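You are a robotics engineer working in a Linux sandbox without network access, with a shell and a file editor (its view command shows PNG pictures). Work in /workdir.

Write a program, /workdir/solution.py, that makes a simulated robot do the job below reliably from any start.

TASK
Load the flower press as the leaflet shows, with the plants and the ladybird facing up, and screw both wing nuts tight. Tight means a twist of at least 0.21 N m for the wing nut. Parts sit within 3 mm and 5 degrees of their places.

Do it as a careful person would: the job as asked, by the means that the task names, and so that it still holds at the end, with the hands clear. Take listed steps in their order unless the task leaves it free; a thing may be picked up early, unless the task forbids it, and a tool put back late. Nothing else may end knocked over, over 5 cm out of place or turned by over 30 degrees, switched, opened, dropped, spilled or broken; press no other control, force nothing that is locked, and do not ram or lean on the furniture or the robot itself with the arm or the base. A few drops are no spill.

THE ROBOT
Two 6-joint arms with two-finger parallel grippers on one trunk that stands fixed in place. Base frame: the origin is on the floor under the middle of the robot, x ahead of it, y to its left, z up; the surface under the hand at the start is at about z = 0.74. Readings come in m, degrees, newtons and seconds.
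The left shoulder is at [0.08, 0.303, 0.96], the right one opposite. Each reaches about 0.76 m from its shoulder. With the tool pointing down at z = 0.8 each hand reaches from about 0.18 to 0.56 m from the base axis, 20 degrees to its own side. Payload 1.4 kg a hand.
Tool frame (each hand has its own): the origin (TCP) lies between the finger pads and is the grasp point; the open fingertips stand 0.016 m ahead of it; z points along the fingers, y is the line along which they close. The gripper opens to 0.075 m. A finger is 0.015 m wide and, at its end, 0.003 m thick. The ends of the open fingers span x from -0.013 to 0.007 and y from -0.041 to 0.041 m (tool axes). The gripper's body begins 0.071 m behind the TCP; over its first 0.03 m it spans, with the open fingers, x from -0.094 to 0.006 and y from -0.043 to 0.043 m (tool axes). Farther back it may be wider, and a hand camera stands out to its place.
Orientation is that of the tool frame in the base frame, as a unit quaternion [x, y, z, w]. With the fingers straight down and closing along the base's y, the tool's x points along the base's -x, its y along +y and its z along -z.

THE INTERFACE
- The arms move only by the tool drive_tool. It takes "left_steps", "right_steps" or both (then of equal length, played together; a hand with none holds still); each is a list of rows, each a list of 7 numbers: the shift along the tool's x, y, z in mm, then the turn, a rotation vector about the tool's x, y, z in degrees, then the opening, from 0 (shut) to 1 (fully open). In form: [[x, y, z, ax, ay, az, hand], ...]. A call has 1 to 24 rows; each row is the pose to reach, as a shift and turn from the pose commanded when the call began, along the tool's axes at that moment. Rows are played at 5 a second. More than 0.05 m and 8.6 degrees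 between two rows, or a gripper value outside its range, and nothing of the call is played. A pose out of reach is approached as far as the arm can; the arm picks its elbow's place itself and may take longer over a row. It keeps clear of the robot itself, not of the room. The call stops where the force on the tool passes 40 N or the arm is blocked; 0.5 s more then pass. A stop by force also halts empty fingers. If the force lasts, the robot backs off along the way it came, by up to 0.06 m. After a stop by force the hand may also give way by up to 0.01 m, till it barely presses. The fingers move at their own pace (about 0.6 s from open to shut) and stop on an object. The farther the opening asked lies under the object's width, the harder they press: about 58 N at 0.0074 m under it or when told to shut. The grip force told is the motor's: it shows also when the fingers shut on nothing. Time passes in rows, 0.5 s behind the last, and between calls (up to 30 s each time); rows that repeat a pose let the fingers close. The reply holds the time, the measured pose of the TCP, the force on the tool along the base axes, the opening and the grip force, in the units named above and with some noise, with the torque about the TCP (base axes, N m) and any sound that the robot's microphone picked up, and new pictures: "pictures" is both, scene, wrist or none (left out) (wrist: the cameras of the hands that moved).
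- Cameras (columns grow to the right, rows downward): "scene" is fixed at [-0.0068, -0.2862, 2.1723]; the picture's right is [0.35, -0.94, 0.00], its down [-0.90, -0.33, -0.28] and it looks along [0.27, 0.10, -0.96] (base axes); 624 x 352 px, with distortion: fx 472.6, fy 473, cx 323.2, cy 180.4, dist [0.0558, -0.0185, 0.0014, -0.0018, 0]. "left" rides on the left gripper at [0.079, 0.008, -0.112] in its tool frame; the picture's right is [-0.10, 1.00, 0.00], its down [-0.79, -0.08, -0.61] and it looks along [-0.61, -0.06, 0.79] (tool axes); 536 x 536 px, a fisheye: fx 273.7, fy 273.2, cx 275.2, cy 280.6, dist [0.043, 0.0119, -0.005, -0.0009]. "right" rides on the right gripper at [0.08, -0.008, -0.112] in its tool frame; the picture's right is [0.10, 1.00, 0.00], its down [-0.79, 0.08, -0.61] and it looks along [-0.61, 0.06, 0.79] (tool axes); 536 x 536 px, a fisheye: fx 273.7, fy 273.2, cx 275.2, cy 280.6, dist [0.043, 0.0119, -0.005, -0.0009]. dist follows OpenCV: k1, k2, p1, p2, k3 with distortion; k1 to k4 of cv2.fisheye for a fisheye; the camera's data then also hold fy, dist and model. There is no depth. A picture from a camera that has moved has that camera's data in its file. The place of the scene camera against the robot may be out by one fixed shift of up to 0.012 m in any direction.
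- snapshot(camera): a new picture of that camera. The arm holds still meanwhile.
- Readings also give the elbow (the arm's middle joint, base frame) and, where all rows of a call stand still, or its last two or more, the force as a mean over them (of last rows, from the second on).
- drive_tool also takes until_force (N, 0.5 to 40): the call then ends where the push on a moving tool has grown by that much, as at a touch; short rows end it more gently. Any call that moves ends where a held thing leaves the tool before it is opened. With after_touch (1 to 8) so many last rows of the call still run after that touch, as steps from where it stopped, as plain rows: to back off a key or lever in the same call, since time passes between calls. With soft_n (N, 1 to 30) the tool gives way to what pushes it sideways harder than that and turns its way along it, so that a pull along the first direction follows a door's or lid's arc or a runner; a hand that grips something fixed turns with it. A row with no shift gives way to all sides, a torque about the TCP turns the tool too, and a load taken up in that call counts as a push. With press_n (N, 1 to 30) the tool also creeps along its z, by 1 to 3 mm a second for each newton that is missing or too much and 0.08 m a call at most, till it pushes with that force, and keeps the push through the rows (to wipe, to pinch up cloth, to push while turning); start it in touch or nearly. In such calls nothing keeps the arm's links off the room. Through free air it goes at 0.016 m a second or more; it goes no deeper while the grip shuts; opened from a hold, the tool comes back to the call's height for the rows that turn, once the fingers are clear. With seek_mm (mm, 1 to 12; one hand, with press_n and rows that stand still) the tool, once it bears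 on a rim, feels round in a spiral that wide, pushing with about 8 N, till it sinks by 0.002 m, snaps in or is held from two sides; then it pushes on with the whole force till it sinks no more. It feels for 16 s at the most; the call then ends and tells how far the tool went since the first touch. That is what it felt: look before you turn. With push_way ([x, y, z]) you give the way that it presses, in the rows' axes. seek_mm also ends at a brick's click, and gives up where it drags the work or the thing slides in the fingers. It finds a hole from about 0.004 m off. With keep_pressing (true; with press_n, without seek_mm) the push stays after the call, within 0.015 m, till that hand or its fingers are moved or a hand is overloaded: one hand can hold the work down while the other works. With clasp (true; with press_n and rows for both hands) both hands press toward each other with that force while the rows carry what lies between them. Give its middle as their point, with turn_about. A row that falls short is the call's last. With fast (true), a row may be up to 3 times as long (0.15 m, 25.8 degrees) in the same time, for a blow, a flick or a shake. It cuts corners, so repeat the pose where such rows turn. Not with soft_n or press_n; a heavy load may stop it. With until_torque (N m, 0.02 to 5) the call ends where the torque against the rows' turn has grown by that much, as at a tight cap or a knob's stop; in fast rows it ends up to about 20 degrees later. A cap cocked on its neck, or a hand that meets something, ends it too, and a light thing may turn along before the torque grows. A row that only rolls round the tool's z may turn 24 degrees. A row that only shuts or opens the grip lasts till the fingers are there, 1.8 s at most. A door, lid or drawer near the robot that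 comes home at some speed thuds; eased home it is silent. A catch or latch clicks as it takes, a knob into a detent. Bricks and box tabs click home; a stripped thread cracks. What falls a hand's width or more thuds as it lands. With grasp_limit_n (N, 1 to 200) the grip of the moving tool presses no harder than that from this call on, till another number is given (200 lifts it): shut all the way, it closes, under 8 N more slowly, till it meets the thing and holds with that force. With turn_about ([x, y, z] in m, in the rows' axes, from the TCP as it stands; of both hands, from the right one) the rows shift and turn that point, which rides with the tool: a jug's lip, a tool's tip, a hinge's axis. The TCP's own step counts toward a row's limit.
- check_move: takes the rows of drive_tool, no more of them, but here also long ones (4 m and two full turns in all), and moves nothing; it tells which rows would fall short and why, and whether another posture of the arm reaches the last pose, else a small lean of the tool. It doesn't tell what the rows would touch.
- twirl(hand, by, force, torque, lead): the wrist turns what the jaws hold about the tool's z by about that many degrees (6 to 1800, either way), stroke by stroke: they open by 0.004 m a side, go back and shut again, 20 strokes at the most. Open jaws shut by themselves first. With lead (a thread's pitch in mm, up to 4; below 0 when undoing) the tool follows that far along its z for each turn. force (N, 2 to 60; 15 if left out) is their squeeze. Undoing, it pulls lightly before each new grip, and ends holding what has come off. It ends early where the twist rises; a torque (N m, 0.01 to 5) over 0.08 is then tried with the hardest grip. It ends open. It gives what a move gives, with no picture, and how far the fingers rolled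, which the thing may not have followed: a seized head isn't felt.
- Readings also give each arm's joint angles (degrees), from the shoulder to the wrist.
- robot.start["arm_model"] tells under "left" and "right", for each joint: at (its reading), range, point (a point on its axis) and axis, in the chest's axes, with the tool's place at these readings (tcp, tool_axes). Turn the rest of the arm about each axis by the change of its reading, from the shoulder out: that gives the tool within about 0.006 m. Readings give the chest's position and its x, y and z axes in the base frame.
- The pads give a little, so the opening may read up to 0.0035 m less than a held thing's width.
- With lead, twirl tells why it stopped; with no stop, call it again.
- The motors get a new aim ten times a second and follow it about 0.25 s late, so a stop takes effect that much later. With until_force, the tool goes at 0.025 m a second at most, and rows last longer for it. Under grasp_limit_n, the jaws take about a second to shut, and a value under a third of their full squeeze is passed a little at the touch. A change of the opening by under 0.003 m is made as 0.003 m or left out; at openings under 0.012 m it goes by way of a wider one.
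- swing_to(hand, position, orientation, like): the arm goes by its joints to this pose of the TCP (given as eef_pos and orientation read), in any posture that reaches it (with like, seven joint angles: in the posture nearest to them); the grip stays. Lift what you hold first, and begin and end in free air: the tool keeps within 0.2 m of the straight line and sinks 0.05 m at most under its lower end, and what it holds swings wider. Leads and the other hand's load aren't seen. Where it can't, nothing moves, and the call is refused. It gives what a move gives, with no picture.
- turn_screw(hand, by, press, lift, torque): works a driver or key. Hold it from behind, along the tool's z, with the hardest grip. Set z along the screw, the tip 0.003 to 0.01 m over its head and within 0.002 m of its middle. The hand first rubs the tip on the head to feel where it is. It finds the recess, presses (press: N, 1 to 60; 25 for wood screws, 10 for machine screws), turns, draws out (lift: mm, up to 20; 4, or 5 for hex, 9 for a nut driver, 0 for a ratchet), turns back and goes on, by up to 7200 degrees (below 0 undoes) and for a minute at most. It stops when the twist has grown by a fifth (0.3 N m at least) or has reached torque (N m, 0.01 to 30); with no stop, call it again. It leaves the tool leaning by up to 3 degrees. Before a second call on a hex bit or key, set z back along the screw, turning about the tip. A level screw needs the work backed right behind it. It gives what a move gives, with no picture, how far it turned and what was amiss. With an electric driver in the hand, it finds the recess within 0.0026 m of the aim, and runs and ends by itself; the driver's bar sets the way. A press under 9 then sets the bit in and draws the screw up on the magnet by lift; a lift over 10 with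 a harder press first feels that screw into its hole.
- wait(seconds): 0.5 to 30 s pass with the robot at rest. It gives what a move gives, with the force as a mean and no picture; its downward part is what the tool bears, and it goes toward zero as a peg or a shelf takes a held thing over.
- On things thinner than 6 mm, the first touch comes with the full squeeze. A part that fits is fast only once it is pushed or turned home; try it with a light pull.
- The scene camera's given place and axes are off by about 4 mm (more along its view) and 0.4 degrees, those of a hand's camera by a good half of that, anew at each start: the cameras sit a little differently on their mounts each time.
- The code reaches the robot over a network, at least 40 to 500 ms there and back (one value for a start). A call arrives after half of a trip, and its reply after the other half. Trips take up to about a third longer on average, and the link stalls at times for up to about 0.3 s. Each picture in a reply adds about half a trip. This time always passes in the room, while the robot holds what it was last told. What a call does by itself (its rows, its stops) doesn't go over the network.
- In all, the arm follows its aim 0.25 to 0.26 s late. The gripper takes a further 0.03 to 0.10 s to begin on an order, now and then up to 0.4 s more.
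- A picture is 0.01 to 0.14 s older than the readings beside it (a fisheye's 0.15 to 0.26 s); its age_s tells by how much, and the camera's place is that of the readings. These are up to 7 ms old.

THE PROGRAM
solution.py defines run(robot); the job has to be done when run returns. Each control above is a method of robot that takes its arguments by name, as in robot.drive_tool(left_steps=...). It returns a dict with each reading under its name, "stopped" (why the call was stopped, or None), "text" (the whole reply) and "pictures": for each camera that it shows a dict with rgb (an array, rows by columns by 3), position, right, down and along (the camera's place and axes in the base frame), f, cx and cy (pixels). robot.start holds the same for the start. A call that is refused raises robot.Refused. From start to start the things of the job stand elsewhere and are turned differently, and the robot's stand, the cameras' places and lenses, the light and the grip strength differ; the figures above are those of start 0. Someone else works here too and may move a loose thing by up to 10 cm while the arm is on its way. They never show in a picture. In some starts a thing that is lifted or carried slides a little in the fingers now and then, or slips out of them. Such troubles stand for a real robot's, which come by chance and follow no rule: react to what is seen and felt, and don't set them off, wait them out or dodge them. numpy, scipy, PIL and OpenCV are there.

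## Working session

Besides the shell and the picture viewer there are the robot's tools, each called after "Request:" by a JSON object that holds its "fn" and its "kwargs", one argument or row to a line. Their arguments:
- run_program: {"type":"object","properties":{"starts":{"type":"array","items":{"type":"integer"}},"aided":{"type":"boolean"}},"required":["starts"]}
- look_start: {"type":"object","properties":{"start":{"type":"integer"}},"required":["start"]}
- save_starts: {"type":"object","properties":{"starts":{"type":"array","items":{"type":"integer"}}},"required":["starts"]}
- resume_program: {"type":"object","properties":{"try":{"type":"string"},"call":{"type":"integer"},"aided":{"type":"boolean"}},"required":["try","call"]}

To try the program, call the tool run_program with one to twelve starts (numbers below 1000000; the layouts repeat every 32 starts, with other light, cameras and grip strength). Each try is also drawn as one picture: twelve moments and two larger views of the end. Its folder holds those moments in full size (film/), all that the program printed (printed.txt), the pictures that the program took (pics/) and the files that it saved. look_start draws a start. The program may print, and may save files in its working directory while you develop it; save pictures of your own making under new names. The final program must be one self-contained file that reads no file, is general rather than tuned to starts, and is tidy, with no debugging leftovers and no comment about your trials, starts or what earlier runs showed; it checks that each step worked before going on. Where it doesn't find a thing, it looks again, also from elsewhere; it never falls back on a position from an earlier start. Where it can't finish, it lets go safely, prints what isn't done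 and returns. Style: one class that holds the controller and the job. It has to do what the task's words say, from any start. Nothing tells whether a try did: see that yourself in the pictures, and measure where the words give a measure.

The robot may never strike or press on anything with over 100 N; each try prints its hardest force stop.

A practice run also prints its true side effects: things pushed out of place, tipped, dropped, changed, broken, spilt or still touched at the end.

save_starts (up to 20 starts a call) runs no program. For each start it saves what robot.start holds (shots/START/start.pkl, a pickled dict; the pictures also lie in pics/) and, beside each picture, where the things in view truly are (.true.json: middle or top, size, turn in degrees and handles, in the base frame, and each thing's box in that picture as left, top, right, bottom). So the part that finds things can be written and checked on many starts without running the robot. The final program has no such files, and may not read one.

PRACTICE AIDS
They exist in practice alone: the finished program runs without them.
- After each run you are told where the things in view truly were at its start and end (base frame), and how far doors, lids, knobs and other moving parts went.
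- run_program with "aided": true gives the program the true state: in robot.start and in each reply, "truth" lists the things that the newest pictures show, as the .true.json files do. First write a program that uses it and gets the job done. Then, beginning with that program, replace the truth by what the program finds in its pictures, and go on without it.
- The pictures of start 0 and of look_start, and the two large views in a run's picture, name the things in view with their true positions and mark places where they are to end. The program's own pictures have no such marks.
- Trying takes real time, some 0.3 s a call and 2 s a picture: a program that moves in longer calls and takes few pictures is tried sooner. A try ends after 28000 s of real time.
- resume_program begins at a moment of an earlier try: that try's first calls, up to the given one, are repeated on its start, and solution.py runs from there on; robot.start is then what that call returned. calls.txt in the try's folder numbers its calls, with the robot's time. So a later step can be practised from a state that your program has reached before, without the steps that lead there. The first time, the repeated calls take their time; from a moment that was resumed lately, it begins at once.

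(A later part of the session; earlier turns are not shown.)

Request:
{"fn": "run_program", "kwargs": {
  "starts": [191,218,225,236,156,166,172,168,137],
  "aided": true
}}

```text
start 191: the program ran to its end; ended at 1619 s after 663 calls; force stops 0; side effects: none; picture: runs/049_start191/film.png
truly, at the start (base frame, m): flower press base middle [0.574, -0.288, 0.762], turned -178.0 degrees; daisy blotter middle [0.599, -0.022, 0.753], turned -65.0 degrees; corrugated card middle [0.542, -0.523, 0.754], turned -85.0 degrees; fern blotter middle [0.632, -0.515, 0.753], turned -85.0 degrees; corrugated card middle [0.517, -0.06, 0.754], turned -65.0 degrees; ladybird board middle [0.68, 0.017, 0.756], turned -65.0 degrees; wing nut middle [0.42, -0.139, 0.747], turned 179.0 degrees; wing nut middle [0.566, -0.379, 0.747], turned -77.0 degrees; stubby screwdriver middle [0.383, 0.271, 0.792], turned 86.0 degrees; cross screw middle [0.383, 0.37, 0.752], turned 90.0 degrees; cross screw middle [0.383, 0.33, 0.752], turned 110.0 degrees; fittings stand middle [0.383, 0.379, 0.758], turned -90.0 degrees; name plate middle [0.383, 0.475, 0.762], turned -90.0 degrees; dinosaur stand middle [0.514, 0.42, 0.748], turned -90.0 degrees; tail spike piece middle [0.482, 0.185, 0.768], turned 0.0 degrees; orange rib middle [0.528, 0.185, 0.793], turned 0.0 degrees
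truly, at the end (base frame, m): flower press base middle [0.555, -0.294, 0.762], turned -179.0 degrees; daisy blotter middle [0.554, -0.294, 0.755], turned 0.0 degrees; corrugated card middle [0.554, -0.294, 0.759], turned 1.0 degrees; fern blotter middle [0.554, -0.293, 0.762], turned 1.0 degrees; corrugated card middle [0.554, -0.294, 0.766], turned -180.0 degrees; ladybird board middle [0.554, -0.294, 0.772], turned -180.0 degrees; wing nut middle [0.623, -0.293, 0.786], turned 163.0 degrees; wing nut middle [0.487, -0.295, 0.786], turned -31.0 degrees; stubby screwdriver middle [0.383, 0.271, 0.792], turned 86.0 degrees; cross screw middle [0.383, 0.37, 0.752], turned 90.0 degrees; cross screw middle [0.383, 0.33, 0.752], turned 110.0 degrees; fittings stand middle [0.383, 0.379, 0.758], turned -90.0 degrees; name plate middle [0.383, 0.475, 0.762], turned -90.0 degrees; dinosaur stand middle [0.514, 0.42, 0.748], turned -90.0 degrees; tail spike piece middle [0.482, 0.185, 0.768], turned 0.0 degrees; orange rib middle [0.528, 0.185, 0.793], turned 0.0 degrees
The press is loaded; its wing nuts bore 0.27 and 0.28 N m.
5 663 108 3186 s

start 218: the program ran to its end; ended at 1339 s after 582 calls; force stops 0; side effects: none; picture: runs/049_start218/film.png
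truly, at the start (base frame, m): flower press base middle [0.419, -0.322, 0.762], turned -17.0 degrees; daisy blotter middle [0.446, -0.094, 0.753], turned -114.0 degrees; corrugated card middle [0.458, -0.49, 0.754], turned -112.0 degrees; fern blotter middle [0.541, -0.523, 0.753], turned -112.0 degrees; corrugated card middle [0.364, -0.058, 0.754], turned -114.0 degrees; ladybird board middle [0.529, -0.131, 0.756], turned -114.0 degrees; wing nut middle [0.625, -0.364, 0.747], turned 92.0 degrees; wing nut middle [0.414, -0.233, 0.747], turned -149.0 degrees; stubby screwdriver middle [0.283, 0.271, 0.792], turned 86.0 degrees; cross screw middle [0.283, 0.33, 0.752], turned 110.0 degrees; cross screw middle [0.283, 0.37, 0.752], turned 90.0 degrees; fittings stand middle [0.283, 0.379, 0.758], turned -90.0 degrees; name plate middle [0.283, 0.475, 0.762], turned -90.0 degrees; dinosaur stand middle [0.414, 0.42, 0.748], turned -90.0 degrees; orange rib middle [0.428, 0.185, 0.793], turned 0.0 degrees; tail spike piece middle [0.382, 0.185, 0.768], turned 0.0 degrees
truly, at the end (base frame, m): flower press base middle [0.418, -0.309, 0.762], turned -17.0 degrees; daisy blotter middle [0.418, -0.31, 0.755], turned 163.0 degrees; corrugated card middle [0.418, -0.309, 0.759], turned 163.0 degrees; fern blotter middle [0.418, -0.31, 0.762], turned 163.0 degrees; corrugated card middle [0.419, -0.31, 0.766], turned 163.0 degrees; ladybird board middle [0.419, -0.31, 0.772], turned 163.0 degrees; wing nut middle [0.353, -0.29, 0.786], turned -55.0 degrees; wing nut middle [0.483, -0.329, 0.786], turned -20.0 degrees; stubby screwdriver middle [0.283, 0.271, 0.792], turned 86.0 degrees; cross screw middle [0.283, 0.33, 0.752], turned 110.0 degrees; cross screw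 middle [0.283, 0.37, 0.752], turned 90.0 degrees; fittings stand middle [0.283, 0.379, 0.758], turned -90.0 degrees; name plate middle [0.283, 0.475, 0.762], turned -90.0 degrees; dinosaur stand middle [0.414, 0.42, 0.748], turned -90.0 degrees; orange rib middle [0.428, 0.185, 0.793], turned 0.0 degrees; tail spike piece middle [0.382, 0.185, 0.768], turned 0.0 degrees
The press is loaded; its wing nuts bore 0.28 and 0.27 N m.
5 582 104 2816 s

start 225: the program ran to its end; ended at 1924 s after 791 calls; force stops 0; side effects: none; picture: runs/049_start225/film.png
truly, at the start (base frame, m): flower press base middle [0.491, -0.281, 0.762], turned 7.0 degrees; daisy blotter middle [0.457, -0.022, 0.753], turned -82.0 degrees; corrugated card middle [0.394, -0.514, 0.754], turned -94.0 degrees; fern blotter middle [0.484, -0.519, 0.753], turned -94.0 degrees; corrugated card middle [0.367, -0.034, 0.754], turned -82.0 degrees; ladybird board middle [0.546, -0.009, 0.756], turned -82.0 degrees; wing nut middle [0.285, -0.207, 0.747], turned 81.0 degrees; wing nut middle [0.3, -0.582, 0.747], turned -177.0 degrees; drying rest middle [0.439, -0.516, 0.746], turned -94.0 degrees; orange rib middle [0.378, 0.185, 0.793], turned 0.0 degrees; drying rest middle [0.457, -0.022, 0.746], turned -82.0 degrees; tail spike piece middle [0.332, 0.185, 0.768], turned 0.0 degrees; short leg frame middle [0.424, 0.185, 0.786], turned 0.0 degrees; slotted stand middle [0.378, 0.185, 0.747], turned -90.0 degrees; stubby screwdriver middle [0.233, 0.271, 0.792], turned 86.0 degrees; fittings stand middle [0.233, 0.379, 0.758], turned -90.0 degrees
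truly, at the end (base frame, m): flower press base middle [0.475, -0.293, 0.762], turned 5.0 degrees; daisy blotter middle [0.475, -0.294, 0.755], turned -175.0 degrees; corrugated card middle [0.475, -0.294, 0.759], turned 5.0 degrees; fern blotter middle [0.475, -0.294, 0.762], turned -175.0 degrees; corrugated card middle [0.475, -0.294, 0.766], turned -175.0 degrees; ladybird board middle [0.475, -0.294, 0.772], turned -175.0 degrees; wing nut middle [0.407, -0.299, 0.786], turned 161.0 degrees; wing nut middle [0.543, -0.288, 0.786], turned 167.0 degrees; stubby screwdriver middle [0.233, 0.271, 0.792], turned 86.0 degrees; fittings stand middle [0.233, 0.379, 0.758], turned -90.0 degrees; dinosaur stand middle [0.364, 0.42, 0.748], turned -90.0 degrees; name plate middle [0.233, 0.475, 0.762], turned -90.0 degrees; orange rib middle [0.378, 0.185, 0.793], turned 0.0 degrees; dinosaur backbone middle [0.493, 0.406, 0.792], turned -90.0 degrees; tail spike piece middle [0.332, 0.185, 0.768], turned 0.0 degrees; drying rest middle [0.439, -0.516, 0.746], turned -94.0 degrees
The press is loaded; its wing nuts bore 0.27 and 0.28 N m.
5 791 132 3241 s

start 236: the program ran to its end; ended at 1523 s after 613 calls; force stops 0; side effects: none; picture: runs/049_start236/film.png
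truly, at the start (base frame, m): flower press base middle [0.397, -0.433, 0.762], turned -57.0 degrees; daisy blotter middle [0.528, -0.078, 0.753], turned -98.0 degrees; corrugated card middle [0.52, -0.459, 0.754], turned -85.0 degrees; fern blotter middle [0.609, -0.452, 0.753], turned -85.0 degrees; corrugated card middle [0.439, -0.066, 0.754], turned -98.0 degrees; ladybird board middle [0.617, -0.09, 0.756], turned -98.0 degrees; wing nut middle [0.42, -0.24, 0.747], turned 21.0 degrees; wing nut middle [0.496, -0.313, 0.747], turned 72.0 degrees; stubby screwdriver middle [0.333, 0.271, 0.792], turned 86.0 degrees; cross screw middle [0.333, 0.33, 0.752], turned 110.0 degrees; cross screw middle [0.333, 0.37, 0.752], turned 90.0 degrees; fittings stand middle [0.333, 0.379, 0.758], turned -90.0 degrees; name plate middle [0.333, 0.475, 0.762], turned -90.0 degrees; dinosaur stand middle [0.464, 0.42, 0.748], turned -90.0 degrees; tail spike piece middle [0.432, 0.185, 0.768], turned 0.0 degrees; orange rib middle [0.478, 0.185, 0.793], turned 0.0 degrees
truly, at the end (base frame, m): flower press base middle [0.405, -0.428, 0.762], turned -60.0 degrees; daisy blotter middle [0.404, -0.428, 0.755], turned 119.0 degrees; corrugated card middle [0.404, -0.428, 0.759], turned -61.0 degrees; fern blotter middle [0.405, -0.428, 0.762], turned 119.0 degrees; corrugated card middle [0.404, -0.428, 0.766], turned 120.0 degrees; ladybird board middle [0.404, -0.428, 0.772], turned 120.0 degrees; wing nut middle [0.372, -0.369, 0.786], turned -4.0 degrees; wing nut middle [0.439, -0.488, 0.786], turned 125.0 degrees; stubby screwdriver middle [0.333, 0.271, 0.792], turned 86.0 degrees; cross screw middle [0.333, 0.33, 0.752], turned 110.0 degrees; cross screw middle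 [0.333, 0.37, 0.752], turned 90.0 degrees; fittings stand middle [0.333, 0.379, 0.758], turned -90.0 degrees; name plate middle [0.333, 0.475, 0.762], turned -90.0 degrees; dinosaur stand middle [0.464, 0.42, 0.748], turned -90.0 degrees; tail spike piece middle [0.432, 0.185, 0.768], turned 0.0 degrees; orange rib middle [0.478, 0.185, 0.793], turned 0.0 degrees
The press is loaded; its wing nuts bore 0.26 and 0.28 N m.
5 613 115 2951 s

start 156: the program ran to its end; ended at 1066 s after 470 calls; force stops 0; side effects: none; picture: runs/049_start156/film.png
truly, at the start (base frame, m): flower press base middle [0.425, -0.262, 0.762], turned -134.0 degrees; daisy blotter middle [0.443, -0.061, 0.753], turned -99.0 degrees; corrugated card middle [0.396, -0.476, 0.754], turned -89.0 degrees; fern blotter middle [0.486, -0.474, 0.753], turned -89.0 degrees; corrugated card middle [0.354, -0.047, 0.754], turned -99.0 degrees; ladybird board middle [0.531, -0.075, 0.756], turned -99.0 degrees; wing nut middle [0.327, -0.392, 0.747], turned 71.0 degrees; wing nut middle [0.387, -0.601, 0.747], turned -152.0 degrees; drying rest middle [0.443, -0.061, 0.746], turned -99.0 degrees; drying rest middle [0.441, -0.475, 0.746], turned -89.0 degrees; tail spike piece middle [0.382, 0.185, 0.768], turned 0.0 degrees; orange rib middle [0.428, 0.185, 0.793], turned 0.0 degrees; stubby screwdriver middle [0.283, 0.271, 0.792], turned 86.0 degrees; short leg frame middle [0.474, 0.185, 0.786], turned 0.0 degrees; slotted stand middle [0.428, 0.185, 0.747], turned -90.0 degrees; fittings stand middle [0.283, 0.379, 0.758], turned -90.0 degrees
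truly, at the end (base frame, m): flower press base middle [0.426, -0.252, 0.762], turned -135.0 degrees; daisy blotter middle [0.425, -0.251, 0.755], turned -135.0 degrees; corrugated card middle [0.426, -0.252, 0.759], turned 45.0 degrees; fern blotter middle [0.426, -0.253, 0.762], turned -135.0 degrees; corrugated card middle [0.425, -0.252, 0.766], turned -135.0 degrees; ladybird board middle [0.425, -0.251, 0.772], turned -135.0 degrees; wing nut middle [0.474, -0.204, 0.786], turned 163.0 degrees; wing nut middle [0.377, -0.3, 0.786], turned -14.0 degrees; stubby screwdriver middle [0.283, 0.271, 0.792], turned 86.0 degrees; cross screw middle [0.283, 0.37, 0.752], turned 90.0 degrees; fittings stand middle [0.283, 0.379, 0.758], turned -90.0 degrees; name plate middle [0.283, 0.475, 0.762], turned -90.0 degrees; drying rest middle [0.441, -0.475, 0.746], turned -89.0 degrees; dinosaur stand middle [0.414, 0.42, 0.748], turned -90.0 degrees; orange rib middle [0.428, 0.185, 0.793], turned 0.0 degrees; tail spike piece middle [0.382, 0.185, 0.768], turned 0.0 degrees
The press is loaded; its wing nuts bore 0.27 and 0.28 N m.
5 470 88 2459 s

start 166: the program ran to its end; ended at 1103 s after 476 calls; force stops 0; side effects: none; picture: runs/049_start166/film.png
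truly, at the start (base frame, m): flower press base middle [0.463, -0.321, 0.762], turned 12.0 degrees; daisy blotter middle [0.491, -0.039, 0.753], turned -100.0 degrees; corrugated card middle [0.529, -0.522, 0.754], turned -52.0 degrees; fern blotter middle [0.601, -0.467, 0.753], turned -52.0 degrees; corrugated card middle [0.402, -0.023, 0.754], turned -100.0 degrees; ladybird board middle [0.58, -0.055, 0.756], turned -100.0 degrees; wing nut middle [0.511, -0.195, 0.747], turned -81.0 degrees; wing nut middle [0.565, -0.231, 0.747], turned -41.0 degrees; stubby screwdriver middle [0.333, 0.271, 0.792], turned 86.0 degrees; cross screw middle [0.333, 0.33, 0.752], turned 110.0 degrees; cross screw middle [0.333, 0.37, 0.752], turned 90.0 degrees; fittings stand middle [0.333, 0.379, 0.758], turned -90.0 degrees; name plate middle [0.333, 0.475, 0.762], turned -90.0 degrees; dinosaur stand middle [0.464, 0.42, 0.748], turned -90.0 degrees; tail spike piece middle [0.432, 0.185, 0.768], turned 0.0 degrees; orange rib middle [0.478, 0.185, 0.793], turned 0.0 degrees
truly, at the end (base frame, m): flower press base middle [0.463, -0.327, 0.762], turned 6.0 degrees; daisy blotter middle [0.463, -0.326, 0.755], turned -174.0 degrees; corrugated card middle [0.463, -0.326, 0.759], turned 6.0 degrees; fern blotter middle [0.464, -0.327, 0.762], turned 6.0 degrees; corrugated card middle [0.464, -0.327, 0.766], turned -174.0 degrees; ladybird board middle [0.463, -0.327, 0.772], turned -174.0 degrees; wing nut middle [0.531, -0.319, 0.786], turned 162.0 degrees; wing nut middle [0.396, -0.334, 0.786], turned 5.0 degrees; stubby screwdriver middle [0.333, 0.271, 0.792], turned 86.0 degrees; cross screw middle [0.333, 0.33, 0.752], turned 110.0 degrees; cross screw middle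 [0.333, 0.37, 0.752], turned 90.0 degrees; fittings stand middle [0.333, 0.379, 0.758], turned -90.0 degrees; name plate middle [0.333, 0.475, 0.762], turned -90.0 degrees; dinosaur stand middle [0.464, 0.42, 0.748], turned -90.0 degrees; tail spike piece middle [0.432, 0.185, 0.768], turned 0.0 degrees; orange rib middle [0.478, 0.185, 0.793], turned 0.0 degrees
The press is loaded; its wing nuts bore 0.27 and 0.30 N m.
5 476 87 2550 s

start 172: the program ran to its end; ended at 748 s after 303 calls; force stops 0; side effects: press base on the floor; press daisies on the floor; press card on the floor; press fern on the floor; press card on the floor; press lid on the floor; picture: runs/049_start172/film.png
truly, at the start (base frame, m): flower press base middle [0.397, -0.433, 0.762], turned -57.0 degrees; daisy blotter middle [0.528, -0.078, 0.753], turned -98.0 degrees; corrugated card middle [0.52, -0.459, 0.754], turned -85.0 degrees; fern blotter middle [0.609, -0.452, 0.753], turned -85.0 degrees; corrugated card middle [0.439, -0.066, 0.754], turned -98.0 degrees; ladybird board middle [0.617, -0.09, 0.756], turned -98.0 degrees; wing nut middle [0.42, -0.24, 0.747], turned 21.0 degrees; wing nut middle [0.496, -0.313, 0.747], turned 72.0 degrees; stubby screwdriver middle [0.333, 0.271, 0.792], turned 86.0 degrees; cross screw middle [0.333, 0.33, 0.752], turned 110.0 degrees; cross screw middle [0.333, 0.37, 0.752], turned 90.0 degrees; fittings stand middle [0.333, 0.379, 0.758], turned -90.0 degrees; name plate middle [0.333, 0.475, 0.762], turned -90.0 degrees; dinosaur stand middle [0.464, 0.42, 0.748], turned -90.0 degrees; tail spike piece middle [0.432, 0.185, 0.768], turned 0.0 degrees; orange rib middle [0.478, 0.185, 0.793], turned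 0.0 degrees
truly, at the end (base frame, m): flower press base middle [0.191, -0.309, 0.022], turned -148.0 degrees; daisy blotter middle [0.192, -0.308, 0.015], turned 32.0 degrees; corrugated card middle [0.174, -0.291, 0.019], turned -126.0 degrees; fern blotter middle [0.169, -0.288, 0.022], turned 58.0 degrees; corrugated card middle [0.166, -0.284, 0.025], turned 61.0 degrees; ladybird board middle [0.16, -0.282, 0.03], turned 67.0 degrees; wing nut middle [0.866, 0.157, 0.009], turned -17.0 degrees; wing nut middle [0.133, -0.345, 0.051], turned 97.0 degrees; stubby screwdriver middle [0.333, 0.271, 0.792], turned 86.0 degrees; cross screw middle [0.333, 0.33, 0.752], turned 110.0 degrees; cross screw middle [0.333, 0.37, 0.752], turned 90.0 degrees; fittings stand middle [0.333, 0.379, 0.758], turned -90.0 degrees; name plate middle [0.333, 0.475, 0.762], turned -90.0 degrees; dinosaur stand middle [0.464, 0.42, 0.748], turned -90.0 degrees; tail spike piece middle [0.432, 0.185, 0.768], turned 0.0 degrees; orange rib middle [0.478, 0.185, 0.793], turned 0.0 degrees
Not done: the press can't be found. 5 of 5 sheets are loaded and 0 of 2 wing nuts are tight.
5 303 78 2068 s

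start 168: the program ran to its end; ended at 1576 s after 703 calls; force stops 0; side effects: none; picture: runs/049_start168/film.png
truly, at the start (base frame, m): flower press base middle [0.473, -0.172, 0.762], turned -7.0 degrees; daisy blotter middle [0.52, -0.035, 0.753], turned -96.0 degrees; corrugated card middle [0.533, -0.509, 0.754], turned -101.0 degrees; fern blotter middle [0.621, -0.526, 0.753], turned -101.0 degrees; corrugated card middle [0.43, -0.025, 0.754], turned -96.0 degrees; ladybird board middle [0.609, -0.045, 0.756], turned -96.0 degrees; wing nut middle [0.498, -0.37, 0.747], turned 27.0 degrees; wing nut middle [0.482, -0.266, 0.747], turned -149.0 degrees; stubby screwdriver middle [0.333, 0.271, 0.792], turned 86.0 degrees; cross screw middle [0.333, 0.37, 0.752], turned 90.0 degrees; cross screw middle [0.333, 0.33, 0.752], turned 110.0 degrees; fittings stand middle [0.333, 0.379, 0.758], turned -90.0 degrees; name plate middle [0.333, 0.475, 0.762], turned -90.0 degrees; dinosaur stand middle [0.464, 0.42, 0.748], turned -90.0 degrees; tail spike piece middle [0.432, 0.185, 0.768], turned 0.0 degrees; orange rib middle [0.478, 0.185, 0.793], turned 0.0 degrees
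truly, at the end (base frame, m): flower press base middle [0.466, -0.182, 0.762], turned -16.0 degrees; daisy blotter middle [0.467, -0.182, 0.755], turned 165.0 degrees; corrugated card middle [0.467, -0.183, 0.759], turned -15.0 degrees; fern blotter middle [0.467, -0.182, 0.762], turned 165.0 degrees; corrugated card middle [0.467, -0.183, 0.766], turned 165.0 degrees; ladybird board middle [0.467, -0.182, 0.772], turned 165.0 degrees; wing nut middle [0.4, -0.164, 0.786], turned -177.0 degrees; wing nut middle [0.531, -0.2, 0.786], turned 161.0 degrees; stubby screwdriver middle [0.333, 0.271, 0.792], turned 86.0 degrees; cross screw middle [0.333, 0.37, 0.752], turned 90.0 degrees; cross screw middle [0.333, 0.33, 0.752], turned 110.0 degrees; fittings stand middle [0.333, 0.379, 0.758], turned -90.0 degrees; name plate middle [0.333, 0.475, 0.762], turned -90.0 degrees; dinosaur stand middle [0.464, 0.42, 0.748], turned -90.0 degrees; tail spike piece middle [0.432, 0.185, 0.768], turned 0.0 degrees; orange rib middle [0.478, 0.185, 0.793], turned 0.0 degrees
The press is loaded; its wing nuts bore 0.29 and 0.28 N m.
5 703 121 3045 s

start 137: the program ran to its end; ended at 1595 s after 677 calls; force stops 0; side effects: none; picture: runs/049_start137/film.png
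truly, at the start (base frame, m): flower press base middle [0.441, -0.334, 0.762], turned -180.0 degrees; daisy blotter middle [0.562, -0.066, 0.753], turned -76.0 degrees; corrugated card middle [0.499, -0.475, 0.754], turned -76.0 degrees; fern blotter middle [0.586, -0.452, 0.753], turned -76.0 degrees; corrugated card middle [0.474, -0.087, 0.754], turned -76.0 degrees; ladybird board middle [0.649, -0.045, 0.756], turned -76.0 degrees; wing nut middle [0.364, -0.124, 0.747], turned -43.0 degrees; wing nut middle [0.465, -0.597, 0.747], turned 99.0 degrees; stubby screwdriver middle [0.333, 0.271, 0.792], turned 86.0 degrees; cross screw middle [0.333, 0.33, 0.752], turned 110.0 degrees; cross screw middle [0.333, 0.37, 0.752], turned 90.0 degrees; fittings stand middle [0.333, 0.379, 0.758], turned -90.0 degrees; name plate middle [0.333, 0.475, 0.762], turned -90.0 degrees; dinosaur stand middle [0.464, 0.42, 0.748], turned -90.0 degrees; tail spike piece middle [0.432, 0.185, 0.768], turned 0.0 degrees; orange rib middle [0.478, 0.185, 0.793], turned 0.0 degrees
truly, at the end (base frame, m): flower press base middle [0.423, -0.357, 0.762], turned 177.0 degrees; daisy blotter middle [0.423, -0.357, 0.755], turned -4.0 degrees; corrugated card middle [0.422, -0.357, 0.759], turned -3.0 degrees; fern blotter middle [0.422, -0.357, 0.762], turned 177.0 degrees; corrugated card middle [0.422, -0.356, 0.766], turned -3.0 degrees; ladybird board middle [0.422, -0.356, 0.772], turned 177.0 degrees; wing nut middle [0.491, -0.361, 0.786], turned 161.0 degrees; wing nut middle [0.355, -0.353, 0.786], turned 71.0 degrees; stubby screwdriver middle [0.333, 0.271, 0.792], turned 86.0 degrees; cross screw middle [0.333, 0.33, 0.752], turned 110.0 degrees; cross screw middle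 [0.333, 0.37, 0.752], turned 90.0 degrees; fittings stand middle [0.333, 0.379, 0.758], turned -90.0 degrees; name plate middle [0.333, 0.475, 0.762], turned -90.0 degrees; dinosaur stand middle [0.464, 0.42, 0.748], turned -90.0 degrees; tail spike piece middle [0.432, 0.185, 0.768], turned 0.0 degrees; orange rib middle [0.478, 0.185, 0.793], turned 0.0 degrees
The press is loaded; its wing nuts bore 0.27 and 0.30 N m.
5 677 118 3029 s
```

```bash
cd /workdir; python dev/u7.py 049 | sed 's/ c [0-9]* pic.*//' | cut -c1-120; grep -n "fasten" runs/049_start172/log.txt | head -2; awk '/> fasten/{f=1} f' runs/049_start172/log.txt | cut -c1-220 | head -70
```

```text
137 23 25 31 27 40 39 43 | F 30 turn -17 press -1 nut -13 shift 1 END
137 28 30 31 33 38 38 39 44 | F 30 turn -20 press 1 nut -19 shift 2 END
156 21 18 25 24 28 30 32 31 34 36 35 31 13 | F 27 turn -36 press -2 nut -25 shift 1 
156 34 41 36 35 | F 24 turn -9 press -3 nut -5 shift 1 END
156 26 31 27 38 34 38 35 45 | F 24 turn -20 press -1 nut -17 shift 1 END
166 21 29 35 31 36 10 | F 27 turn -15 press 0 nut -12 shift 3 
166 37 37 35 38 | F 25 turn -8 press -1 nut -5 shift 2 END
166 24 26 29 25 30 32 35 36 34 38 22 | F 27 turn -30 press -1 nut -19 shift 1 
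166 36 37 15 -7 | F 20 turn -11 press -1 nut -1 shift 3 
166 40 39 42 39 | F 15 turn -9 press -5 nut -3 shift 1 END
168 19 23 23 29 32 28 33 34 40 37 39 33 37 35 46 46 | F 27 turn -43 press -8 nut -33 shift 6 END
168 20 24 23 25 29 34 35 40 40 44 | F 29 turn -26 press -1 nut -23 shift 2 END
191 17 18 18 9 7 7 8 | F 29 turn -19 press 1 nut -20 shift 1 
191 26 29 32 30 42 33 43 7 | F 30 turn -22 press -3 nut -15 shift 5 
191 23 32 33 36 39 42 39 | F 23 turn -17 press -3 nut -12 shift 3 END
191 22 29 31 35 41 39 44 | F 26 turn -17 press -3 nut -12 shift 2 END
218 22 24 25 26 32 30 29 31 15 | F 30 turn -24 press -1 nut -19 shift 1 
218 26 34 37 36 35 33 21 | F 23 turn -19 press -3 nut -6 shift 1 
218 30 41 43 37 | F 20 turn -8 press -2 nut -3 shift 1 END
218 20 27 21 27 28 31 35 37 35 42 | F 21 turn -26 press 1 nut -22 shift 2 END
225 31 31 31 30 25 32 8 | F 26 turn -19 press 0 nut -10 shift 2 
225 32 38 32 38 36 36 32 17 | F 23 turn -22 press -2 nut -10 shift 1 
225 24 44 40 42 | F 21 turn -8 press -2 nut -5 shift 2 END
225 28 32 28 35 32 42 37 41 | F 22 turn -20 press -2 nut -15 shift 1 END
236 25 26 32 35 31 30 13 | F 29 turn -19 press -1 nut -10 shift 0 
236 29 28 31 31 33 34 39 37 34 19 | F 24 turn -27 press -4 nut -17 shift 1 
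236 37 35 32 37 41 | F 16 turn -12 press -4 nut -3 shift 2 END
236 26 28 30 34 34 35 39 38 42 | F 22 turn -23 press -1 nut -17 shift 1 END
71:> fasten 163 1
> fasten 163 1
PIC 39 c 165 t385 base:T(0.98,2) nut:T(0.89,75) nut:T(0.99,79) B 394 -431 -58
> pick_nut 165 (487.6 -312.2 746.7 | h69.9 tilt 90.2 roll -2.3)  True
PIC 40 c 167 t390 base:T(0.97,1) nut:T(0.96,83) nut:T(0.98,79) B 394 -431 -58
   low lean 10 miss 3.9 -1.1 -0.9 
< pick_nut 174 True
PIC 41 c 177 t412 base:T(0.71,14) nut:T(0.85,81) B 394 -431 -58
   low lean -48 miss -0.5 -1.1 0.9 hand 0.8 11.1 s-80
PIC 42 c 184 t425 base:T(0.75,8) nut:T(0.92,93) nut:T(1.00,87) B 394 -431 -58
< put_nut_down 184 None
> pick_nut 184 (437.1 -317.7 740.0 | h12.0 tilt 0.3 roll 0.2) 
PIC 43 c 186 t430 base:T(0.96,1) nut:T(0.89,84) nut:T(1.00,83) B 394 -431 -58
   low lean -15 miss 0.0 -0.0 0.1 
< pick_nut 192 True
> start_nut 192 nut 1
PIC 44 c 195 t454 base:T(0.98,1) nut:T(1.00,79) B 394 -431 -58 n-b 0.2 1.5 21.5 tilt 0 TRUE dxy [-0.04  1.03] foot 21 top 39 yaw 159.0 tilt 2 b-57.0
   GAUGE 45 hand -5.5 8.0 s-17 -> hand -5.6 7.8 s-18
PIC 46 c 201 t467 base:T(0.98,1) nut:T(0.93,84) B 394 -431 -58 n-b 1.1 1.3 4.0 tilt 0 TRUE dxy [ 0.96  1.03] foot 3 top 22 yaw 159.0 tilt 2 b-57.0
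< seat_nut 205 True
   twist 0.10 Fz 5 h 70.2 z 803.0
< turn_nut 208 True
   GAP 47 0.5 hand -5.1 8.3 s-16 TRUE dxy [-0.29  2.49] foot 9 top 29 yaw -20.0 tilt 5 b-83.0
< has_caught 213 True
< start_nut 213 True
> run_down 213 nut
PIC 48 c 215 t499 base:F(0.20,-1) nut:T(0.93,85) B 394 -431 -58 n-b 4.6 -4.3 -2.5 tilt 1 miss -1.8 4.2 7.0 TRUE dxy [ 0.54  0.34] foot -3 top 15 yaw -21.0 tilt 0 b-82.0
   twist 0.08 Fz 20 h 68.7 z 802.7
< turn_nut 220 True
PIC 49 c 222 t517 base:F(0.15,-1) nut:T(0.96,78) B 394 -431 -58 n-b 3.4 -5.0 -2.7 tilt 2 miss 2.3 -0.9 2.6 TRUE dxy [-0.46  0.34] foot -3 top 15 yaw 159.0 tilt 0 b-82.0
> return_to_nut 222 nut
PIC 50 c 226 t528 base:T(0.88,1) nut:T(0.91,74) B 425 -423 97 TRUE dxy [-0.46  0.34] foot -3 top 15 yaw 159.0 tilt 0 b-82.0
PIC 51 c 228 t536 base:T(0.97,1) nut:F(0.10,0) B 426 -422 97 TRUE dxy [-0.46  0.34] foot -3 top 15 yaw 159.0 tilt 0 b-82.0
PIC 52 c 230 t541 base:T(0.88,1) nut:F(0.12,2) B 426 -423 97 TRUE dxy [-0.46  0.34] foot -3 top 15 yaw 159.0 tilt 0 b-82.0
PIC 53 c 232 t547 base:T(0.94,1) nut:F(0.22,2) B 426 -423 97 TRUE dxy [-0.46  0.34] foot -3 top 15 yaw 159.0 tilt 0 b-82.0
< return_to_nut 232 False
< run_down 232 False
PIC 54 c 234 t552 base:T(0.89,2) nut:T(0.93,75) nut:T(0.92,75) B 425 -423 97 TRUE dxy [-0.46  0.34] foot -3 top 15 yaw 159.0 tilt 0 b-82.0
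> pick_nut 234 (436.3 -495.9 777.2 | h158.8 tilt 1.7 roll -0.9) 
PIC 55 c 236 t559 base:T(0.92,2) nut:T(0.98,82) B 425 -423 97 TRUE dxy [-0.46  0.34] foot -3 top 15 yaw 159.0 tilt 0 b-82.0
   low lean -15 miss -0.6 0.6 -1.5 
< pick_nut 240 True
> start_nut 240 nut 1
PIC 56 c 243 t579 base:F(0.08,-1) nut:T(0.73,70) B 425 -423 97 n-b -7.5 -0.5 20.6 tilt 17 TRUE dxy [-0.09 -8.71] foot 21 top 43 yaw -4.0 tilt 15 b40.0
PIC 57 c 246 t588 base:F(0.10,-1) nut:T(0.86,76) nut:T(0.71,75) B 425 -423 97 n-b 40.9 -74.5 17.5 tilt 2 TRUE dxy [-3.89  2.00] foot 18 top 38 yaw -108.0 tilt 8 b-30.0
PIC 58 c 248 t592 base:F(0.10,-1) nut:T(0.94,76) nut:T(0.87,71) B 425 -423 97 n-b 34.2 -72.8 53.4 tilt 19
PIC 59 c 250 t598 base:F(0.18,-1) nut:T(0.88,66) nut:T(0.79,64) B 425 -423 97 n-b 21.6 -54.0 96.3 tilt 30
PIC 60 c 253 t608 base:F(0.16,-1) nut:T(0.80,70) B 425 -423 97 n-b 14.3 -85.0 95.0 tilt 30
PIC 61 c 255 t615 base:F(0.14,-1) nut:T(0.99,72) nut:T(0.75,67) B 425 -423 97 n-b 25.9 -73.3 94.3 tilt 28
PIC 62 c 257 t621 base:F(0.02,-1) nut:T(0.80,66) B 425 -423 97 n-b -1.5 57.8 134.6 tilt 57
PIC 63 c 259 t627 base:F(0.17,-1) nut:T(0.70,70) B 425 -423 97 n-b 15.2 -131.0 111.9 tilt 50
PIC 64 c 261 t632 base:F(0.03,-1) nut:T(0.77,68) B 425 -423 97 n-b 43.0 55.6 125.5 tilt 42
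PIC 65 c 263 t638 base:N nut:T(0.79,65) B 425 -423 97 n-b 30.7 265.1 115.3 tilt 34
PIC 66 c 265 t644 base:F(0.02,-1) nut:T(0.88,79) nut:T(0.78,62) B 425 -423 97 n-b -51.3 96.1 116.6 tilt 58
PIC 67 c 268 t654 base:F(0.36,-1) nut:T(0.75,67) B 425 -423 97 n-b -52.0 21.7 117.2 tilt 29
PIC 68 c 270 t661 base:F(0.03,-1) nut:T(0.87,71) B 425 -423 97 n-b -93.5 -213.5 57.2 tilt 28
PIC 69 c 272 t667 base:F(0.10,-1) nut:T(0.71,65) B 425 -423 97 n-b -78.6 57.6 57.7 tilt 60
PIC 70 c 274 t673 base:N nut:T(0.75,69) B 425 -423 97 n-b -98.8 329.2 57.6 tilt 29
PIC 71 c 277 t681 base:F(0.09,-1) nut:T(0.70,62) nut:T(0.81,66) B 425 -423 97 n-b 52.1 -175.7 60.5 tilt 29
PIC 72 c 279 t687 base:F(0.09,-1) nut:T(0.99,76) nut:T(0.79,67) B 425 -423 97 n-b 50.6 72.8 56.0 tilt 20
PIC 73 c 281 t693 base:N nut:T(0.75,64) B 425 -423 97 n-b 23.0 329.0 60.4 tilt 17
PIC 74 c 284 t702 base:N nut:T(0.86,92) B 425 -423 97 n-b 151.5 -162.2 39.7 tilt 15 TRUE dxy [-5.74  7.37] foot 39 top 61 yaw -133.0 tilt 16 b-74.0
PIC 75 c 286 t708 base:N nut:T(0.80,86) B 425 -423 97 n-b 168.8 58.5 48.4 tilt 21
PIC 76 c 288 t714 base:N nut:T(0.79,82) B 425 -423 97 n-b 148.3 303.0 52.8 tilt 20
> put_away 288
  call 289 t 718.8 tool (348.2 -181.8 797.2 | h0.37 rx-0.75 ry1.28) w 0.0315 F [0.0, 1.0, 15.3] -0.06  ['heard: thud, thud, thud, thud']
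PIC 77 c 290 t720 base:F(0.15,-1) nut:T(0.86,89) B 425 -423 97 n-b -63.1 174.0 -6.7 tilt 3 TRUE dxy [ 0.47 -0.50] foot -3 top 15 yaw -87.0 tilt 0 b42.0
   low lean 0 miss -7.2 -0.8 38.6 hand -6.5 5.8 s-1
  call 301 t 742.9 tool (350.3 -180.4 832.9 | h-0.01 rx0.53 ry1.48) w 0.0464 F [-0.3, 0.6, -2.1] 0.0  ['heard: thud, thud']
PIC 78 c 302 t744 base:F(0.07,-1) B 425 -423 97
< put_nut_down 302 None
```

View /workdir/runs/049_start172/film.png

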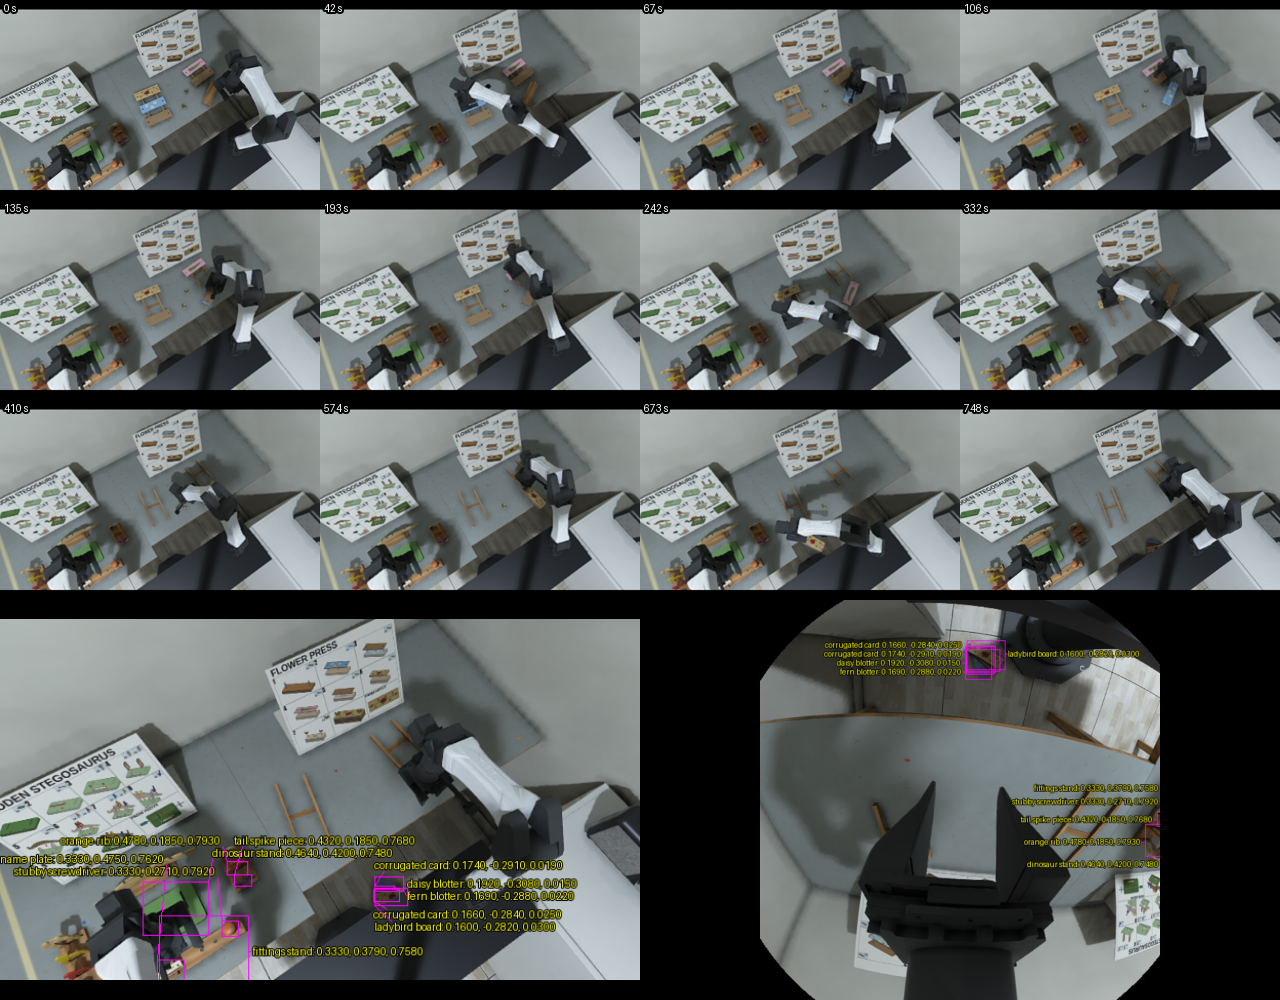

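```bash
cd /workdir && sed -n 243,495p src/c_control.py
```

```text
        return self.reply["right_width"]

    # ------------------------------------------------------------ finding slabs

    def slab_pose(self, slab, state=None):
        x, y, angle = (self.state if state is None else state)[slab.slot:slab.slot + 3]
        return pose(rot("z", angle) @ slab.lean, (x, y, slab.height))

    def place_slab(self, slab, T, sigma=0.01, turn=6.0):
        """Takes a slab to lie at about T, forgetting what was known of it."""
        if not any(other is slab for other in self.slabs):
            used = [other.slot for other in self.slabs]
            slab.slot = next(k for k in range(FIRST_SLAB, len(self.state), 3) if k not in used)
            self.slabs.append(slab)
        slab.height, slab.lean = T[2, 3], rot("z", -heading(T)) @ T[:3, :3]
        own = slice(slab.slot, slab.slot + 3)
        self.state[own] = T[0, 3], T[1, 3], heading(T)
        self.covariance[own] = 0
        self.covariance[:, own] = 0
        self.covariance[own, own] = np.diag([sigma, sigma, turn]) ** 2

    def forget(self, slab):
        self.slabs = [other for other in self.slabs if other is not slab]

    def expect(self, slab):
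        """A slab's expected pose in the camera's frame and that pose's derivative by the state."""
        T = inverse(self.camera()) @ self.slab_pose(slab)
        columns = [*range(FIRST_SLAB), *range(slab.slot, slab.slot + 3)]
        _, J = jacobian(lambda state: untwist(inverse(self.camera(state) @ T) @ self.slab_pose(slab, state)),
                        self.state, 1e-5, columns)
        return T, J

    def compare(self, slab, fit):
        """How unlikely a fitted pose is for a slab, with the Kalman gain and what it applies to."""
        expected, J = self.expect(slab)
        floor = pose_doubt([0.4, 0.4, 0.05], [1.5e-4, 1.5e-4, 3e-4])
        weight = np.linalg.solve(2 * np.eye(6) + fit.information @ floor, fit.information)
        weight = np.linalg.solve(np.eye(6) + weight @ J @ self.covariance @ J.T, weight)
        error = untwist(inverse(expected) @ fit.pose)
        return error @ weight @ error, self.covariance @ J.T @ weight, error, J

    def absorb(self, slab, fit):
        """Learns from a fit; an unlikely one may mean that the slab was moved. A sheet aslant only takes the pose."""
        if not slab.flat:
            self.place_slab(slab, self.view.camera @ fit.pose, 0.003, 2.0)
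            return True
        fit.surprise, gain, error, J = self.compare(slab, fit)
        if fit.surprise > 20 and fit.score > 0.85:
            self.place_slab(slab, self.slab_pose(slab), 0.006, 4.0)
            fit.surprise, gain, error, J = self.compare(slab, fit)
        if fit.surprise > 40:
            return False
        self.state += gain @ error
        self.covariance -= gain @ J @ self.covariance
        self.covariance = (self.covariance + self.covariance.T) / 2
        self.view.camera = self.camera()
        return True

    def fit_slab(self, kind, T, doubt, reaches, below=0.0, facing=0):
        """Fits a slab near the pose T in the camera's frame; None where too little of it shows."""
        view, top = self.view, THICKNESS[kind]
        face = face_colour(view, T, top)
        if face is None:
            return None
        colour = face[0] if np.linalg.norm(face[0] - COLOUR[kind]) < COLOUR_SPREAD else np.array(COLOUR[kind])

        def model(eye, fine):
            edges = slab_outline(eye, -below, top, fine, view.focal[0])
            if fine and kind == "base":
                edges += bolt_outline(eye, -HOLE_X, top) + bolt_outline(eye, HOLE_X, top)
            elif fine and not below:
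                edges += hole_outlines(top)
            elif facing and below:
                edges = [np.c_[edge[:, :9], np.maximum(edge[:, 9], 1)] for edge in edges]
            if facing and (fine or below):
                edges += leaf_outlines(top, facing)
            return edges

        likeness = colour_likeness(view, colour)
        fit = fit_edges(view, T, doubt, model, likeness, reaches)
        slide = slide_to_bolts(view, fit.pose @ shift(z=-below), below + top, likeness) if below and not facing else 0
        if abs(slide) > 0.0012:
            fit = fit_edges(view, fit.pose @ shift(slide), doubt, model, None, ())
        face = face_colour(view, fit.pose, top)
        if face is None or fit.seen.sum() < 36:
            return None
        inner = fit.seen & (abs(fit.edges[:, 0]) < LENGTH / 2 - 0.005) & (abs(fit.edges[:, 1]) < 0.01)
        fit.inner_score = fit.good[inner].sum() / max(inner.sum(), 14)
        fit.pattern = face[1]
        fit.valid = fit.score > 0.7 and np.linalg.norm(face[0] - COLOUR[kind]) < COLOUR_SPREAD
        return fit

    def measure(self, slab, loosely=False):
        """Fits a slab in the newest picture, starting from where it is expected."""
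        T, J = self.expect(slab)
        distance = np.linalg.norm(T[:3, 3])
        if distance > 0.45:
            return None
        doubt = J @ self.covariance @ J.T
        if loosely or not slab.flat:
            doubt += pose_doubt([4, 2, 1], [0.002, 0.002, 0.005])
        pixels = 3 * np.sqrt(doubt[3, 3] + doubt[4, 4] + doubt[2, 2] * 0.007) * self.view.focal[0] / distance
        reaches = [reach for reach in (12, 8, 5) if reach < 2 * pixels] + [3]
        doubt = 4 * doubt + pose_doubt(1.0, 0.001)
        if slab.kind == "base" and self.stack:
            return self.fit_stack(T, doubt, reaches)
        return self.fit_slab(slab.kind, T, doubt, reaches)

    def stack_height(self):
        return STACK_FOOT + sum(THICKNESS[kind] for kind in self.stack)

    def fit_stack(self, T, doubt, reaches):
        """Fits the loaded press: its top sheet first, then the bolts, on which that sheet has some play."""
        top = self.stack_height()
        lift = shift(z=top - THICKNESS[self.stack[-1]])
        sheet = self.fit_slab(self.stack[-1], T @ lift, doubt, reaches, lift[2, 3], self.facing)
        if sheet is None:
            return None
        lever = np.eye(6)
        lever[3, 1], lever[4, 0] = lift[2, 3], -lift[2, 3]
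        play = pose_doubt([0.01, 0.01, 0.4], [0.0006, 0.0006, 0.0001])
        information = lever.T @ np.linalg.solve(np.eye(6) + sheet.information @ play, sheet.information) @ lever

        def model(eye, fine):
            return bolt_outline(eye, -HOLE_X, top) + bolt_outline(eye, HOLE_X, top)

        fit = fit_edges(self.view, sheet.pose @ inverse(lift), np.linalg.inv(information + np.linalg.inv(doubt)),
                        model, None, ())
        fit.information = fit.information + information
        fit.inner_score = sheet.score if self.facing else fit.good.sum() / max(fit.seen.sum(), 14)
        fit.score, fit.pattern, fit.valid, fit.sheet = sheet.score, sheet.pattern, sheet.valid, sheet
        return fit

    def track(self, slab):
        """Whether the newest picture shows a slab where it is expected; None if that is out of view."""
        fit = slab.fit = self.measure(slab)
        if fit is not None and fit.valid and self.absorb(slab, fit):
            slab.misses = 0
            return True
        slab.misses += fit is not None
        return None if fit is None else False

    def wanted(self, kind):
        """How many slabs of a kind should be lying about."""
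        if kind == "base":
            return 1
        return LEAFLET[len(self.stack):].count(kind) - (self.held is not None and self.held.kind == kind)

    def discover(self):
        """Looks in the newest picture for the slabs that aren't known or weren't where they should be."""
        missing = [kind for kind in COLOUR
                   if sum(slab.kind == kind and not slab.misses for slab in self.slabs) < self.wanted(kind)]
        shown = {kind: self.stack[-1] if kind == "base" and self.stack else kind for kind in missing}
        sought = {(shown[kind], self.stack_height() if kind == "base" else STACK_FOOT) for kind in missing}
        sought |= {(kind, BOLT_TOP) for kind in missing if self.rests and LEAFLET[len(self.stack):][:1] == (kind,)}
        for target, height in [(None, STACK_FOOT)] * bool(missing) + sorted(sought):
            for T, colour in slab_candidates(self.view, COLOUR.get(target), height):
                kinds = [kind for kind in missing if np.linalg.norm(colour - COLOUR[shown[kind]]) < COLOUR_SPREAD
                         and sum(slab.kind == kind and not slab.misses for slab in self.slabs) < self.wanted(kind)]
                taken = any(slab.seen and np.linalg.norm(self.slab_pose(slab)[:2, 3] - T[:2, 3]) < 0.015
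                            for slab in self.slabs)
                known = "base" in kinds and self.base is not None
                backwards = T[:2, 0] @ (self.slab_pose(self.base)[:2, 0] if known else (0, -1)) < 0
                if height == BOLT_TOP:
                    if target in kinds and self.lies_on_press(T):
                        self.identify(T, [target], shown, BOLT_TOP - 0.006)
                elif kinds and not taken:
                    self.identify(T @ pose(rot("z", 180 * backwards)), kinds, shown, REST_HEIGHT)

    def identify(self, T, kinds, shown, sheet_height):
        """Tells by pattern and by holes or bolts which slab lies at T, and starts tracking it."""
        slab = SimpleNamespace(kind=None, flat=True, seen=True, misses=0)
        options = []
        for kind, turn in itertools.product(kinds, (0, 180) if self.facing else (0,)):
            slab.kind = kind
            self.place_slab(slab, T @ pose(rot("z", turn), (0, 0, 0 if kind == "base" else sheet_height)), 0.004, 3.0)
            fit = self.measure(slab, loosely=kind != "base")
            if fit is None or not fit.valid or fit.score < 0.8 or fit.inner_score < 0.6:
                continue
            if shown[kind] in ("daisy", "fern") or (shown[kind] == "ladybird") == (fit.pattern > 0.05):
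                merit = fit.score + fit.inner_score + 0.2 * (kind == "base" and bool(self.stack)) - 0.08 * bool(turn)
                options.append((merit, kind, fit))
        if not options:
            self.forget(slab)
            return
        _, slab.kind, slab.fit = max(options, key=lambda option: option[0])
        found = self.view.camera @ slab.fit.pose
        surprises = {}
        for height in (0,) if slab.kind == "base" else (REST_HEIGHT, 0):
            self.place_slab(slab, pose(rot("z", heading(found)), (*found[:2, 3], TABLE + height)), 0.03)
            surprises[height] = self.compare(slab, slab.fit)[0] + 3 * (height == 0 and slab.kind != "base")
        height = min(surprises, key=surprises.get)
        self.place_slab(slab, pose(rot("z", heading(found)), (*found[:2, 3], TABLE + height)), 0.03)
        slab.flat = surprises[height] < 30
        others = [other for other in self.slabs if other is not slab and other.kind == slab.kind]
        twin = any(other.seen and np.linalg.norm(self.slab_pose(other)[:2, 3] - found[:2, 3]) < 0.015 for other in others)
        if twin or not slab.flat and (slab.kind == "base" or not -0.004 < found[2, 3] - TABLE < 0.05 or tilt(found) > 40):
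            self.forget(slab)
            return
        self.absorb(slab, slab.fit)
        if len(others) >= self.wanted(slab.kind):
            self.forget(max(others, key=lambda other: other.misses))
        if slab.kind == "base":
            self.base = slab

    def look(self, search=False):
        """Takes a picture, once the arm is at rest, and measures all that it shows."""
        self.play([self.command] * 2, picture=True)
        self.study(search)

    def study(self, search):
        self.take_view()
        for slab in sorted(self.slabs, key=lambda slab: np.linalg.norm(self.expect(slab)[0][:3, 3])):
            slab.seen = self.track(slab)
        for nut in self.fitted.values():
            if nut.seen:
                found = self.view.camera @ nut.fit.pose
                nut.pose = pose(rot("z", heading(found)), found[:3, 3])
        if search:
            self.discover()
            self.spot_nuts()

    def take_view(self):
        """Prepares the newest picture, and measures and hides what is in the hand or on the bolts."""
        self.view = view = make_view(self.reply["pictures"]["right"], self.mount(), self.reply["right_width"])
        view.camera = self.camera()
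        view.grey = self.grey
        mark_brass(view)
        if self.held is not None:
            self.measure_held_nut() if self.held.kind == "nut" else self.measure_held_sheet()
        for nut in self.fitted.values():
            self.measure_fitted_nut(nut)
        view.grey = self.grey = table_grey(view, self.grey)

    def measure_held_sheet(self):
        """Measures how the sheet in the hand lies before the camera, and hides what it covers."""
        sheet, fits = self.held, []
        slips = [pose(rot("y", pitch), (x, 0, z)) for x in (0, -0.008, 0.008, -0.016, 0.016)
                 for pitch, z in ((0, 0), (0, -0.005), (-7, 0), (7, 0))]
        doubt = pose_doubt([3, 5, 1.5], [0.005, 0.002, 0.005])
        for slip, reaches in itertools.product(slips, ((4,), (12, 8, 5, 3))):
            for facing in (-1, 1) if sheet.kind == "ladybird" else (0,):
                fit = self.fit_slab(sheet.kind, sheet.in_camera @ slip, doubt, reaches, facing=facing)
                fits += [fit] if fit is not None and fit.valid else []
            if any(min(fit.score, fit.inner_score + 0.1) > 0.85 for fit in fits):
                break
        sheet.fit = max(fits, key=lambda fit: fit.score + 0.3 * fit.inner_score, default=None)
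        sheet.seen = sheet.fit is not None
        if sheet.seen:
            sheet.in_camera = sheet.fit.pose
        corners = [(x * LENGTH / 2, y * WIDTH / 2, z) for x in (-1, 1) for y in (-1, 1) for z in (0, THICKNESS[sheet.kind])]
        hide(self.view, transform(sheet.in_camera, corners), 3)
```

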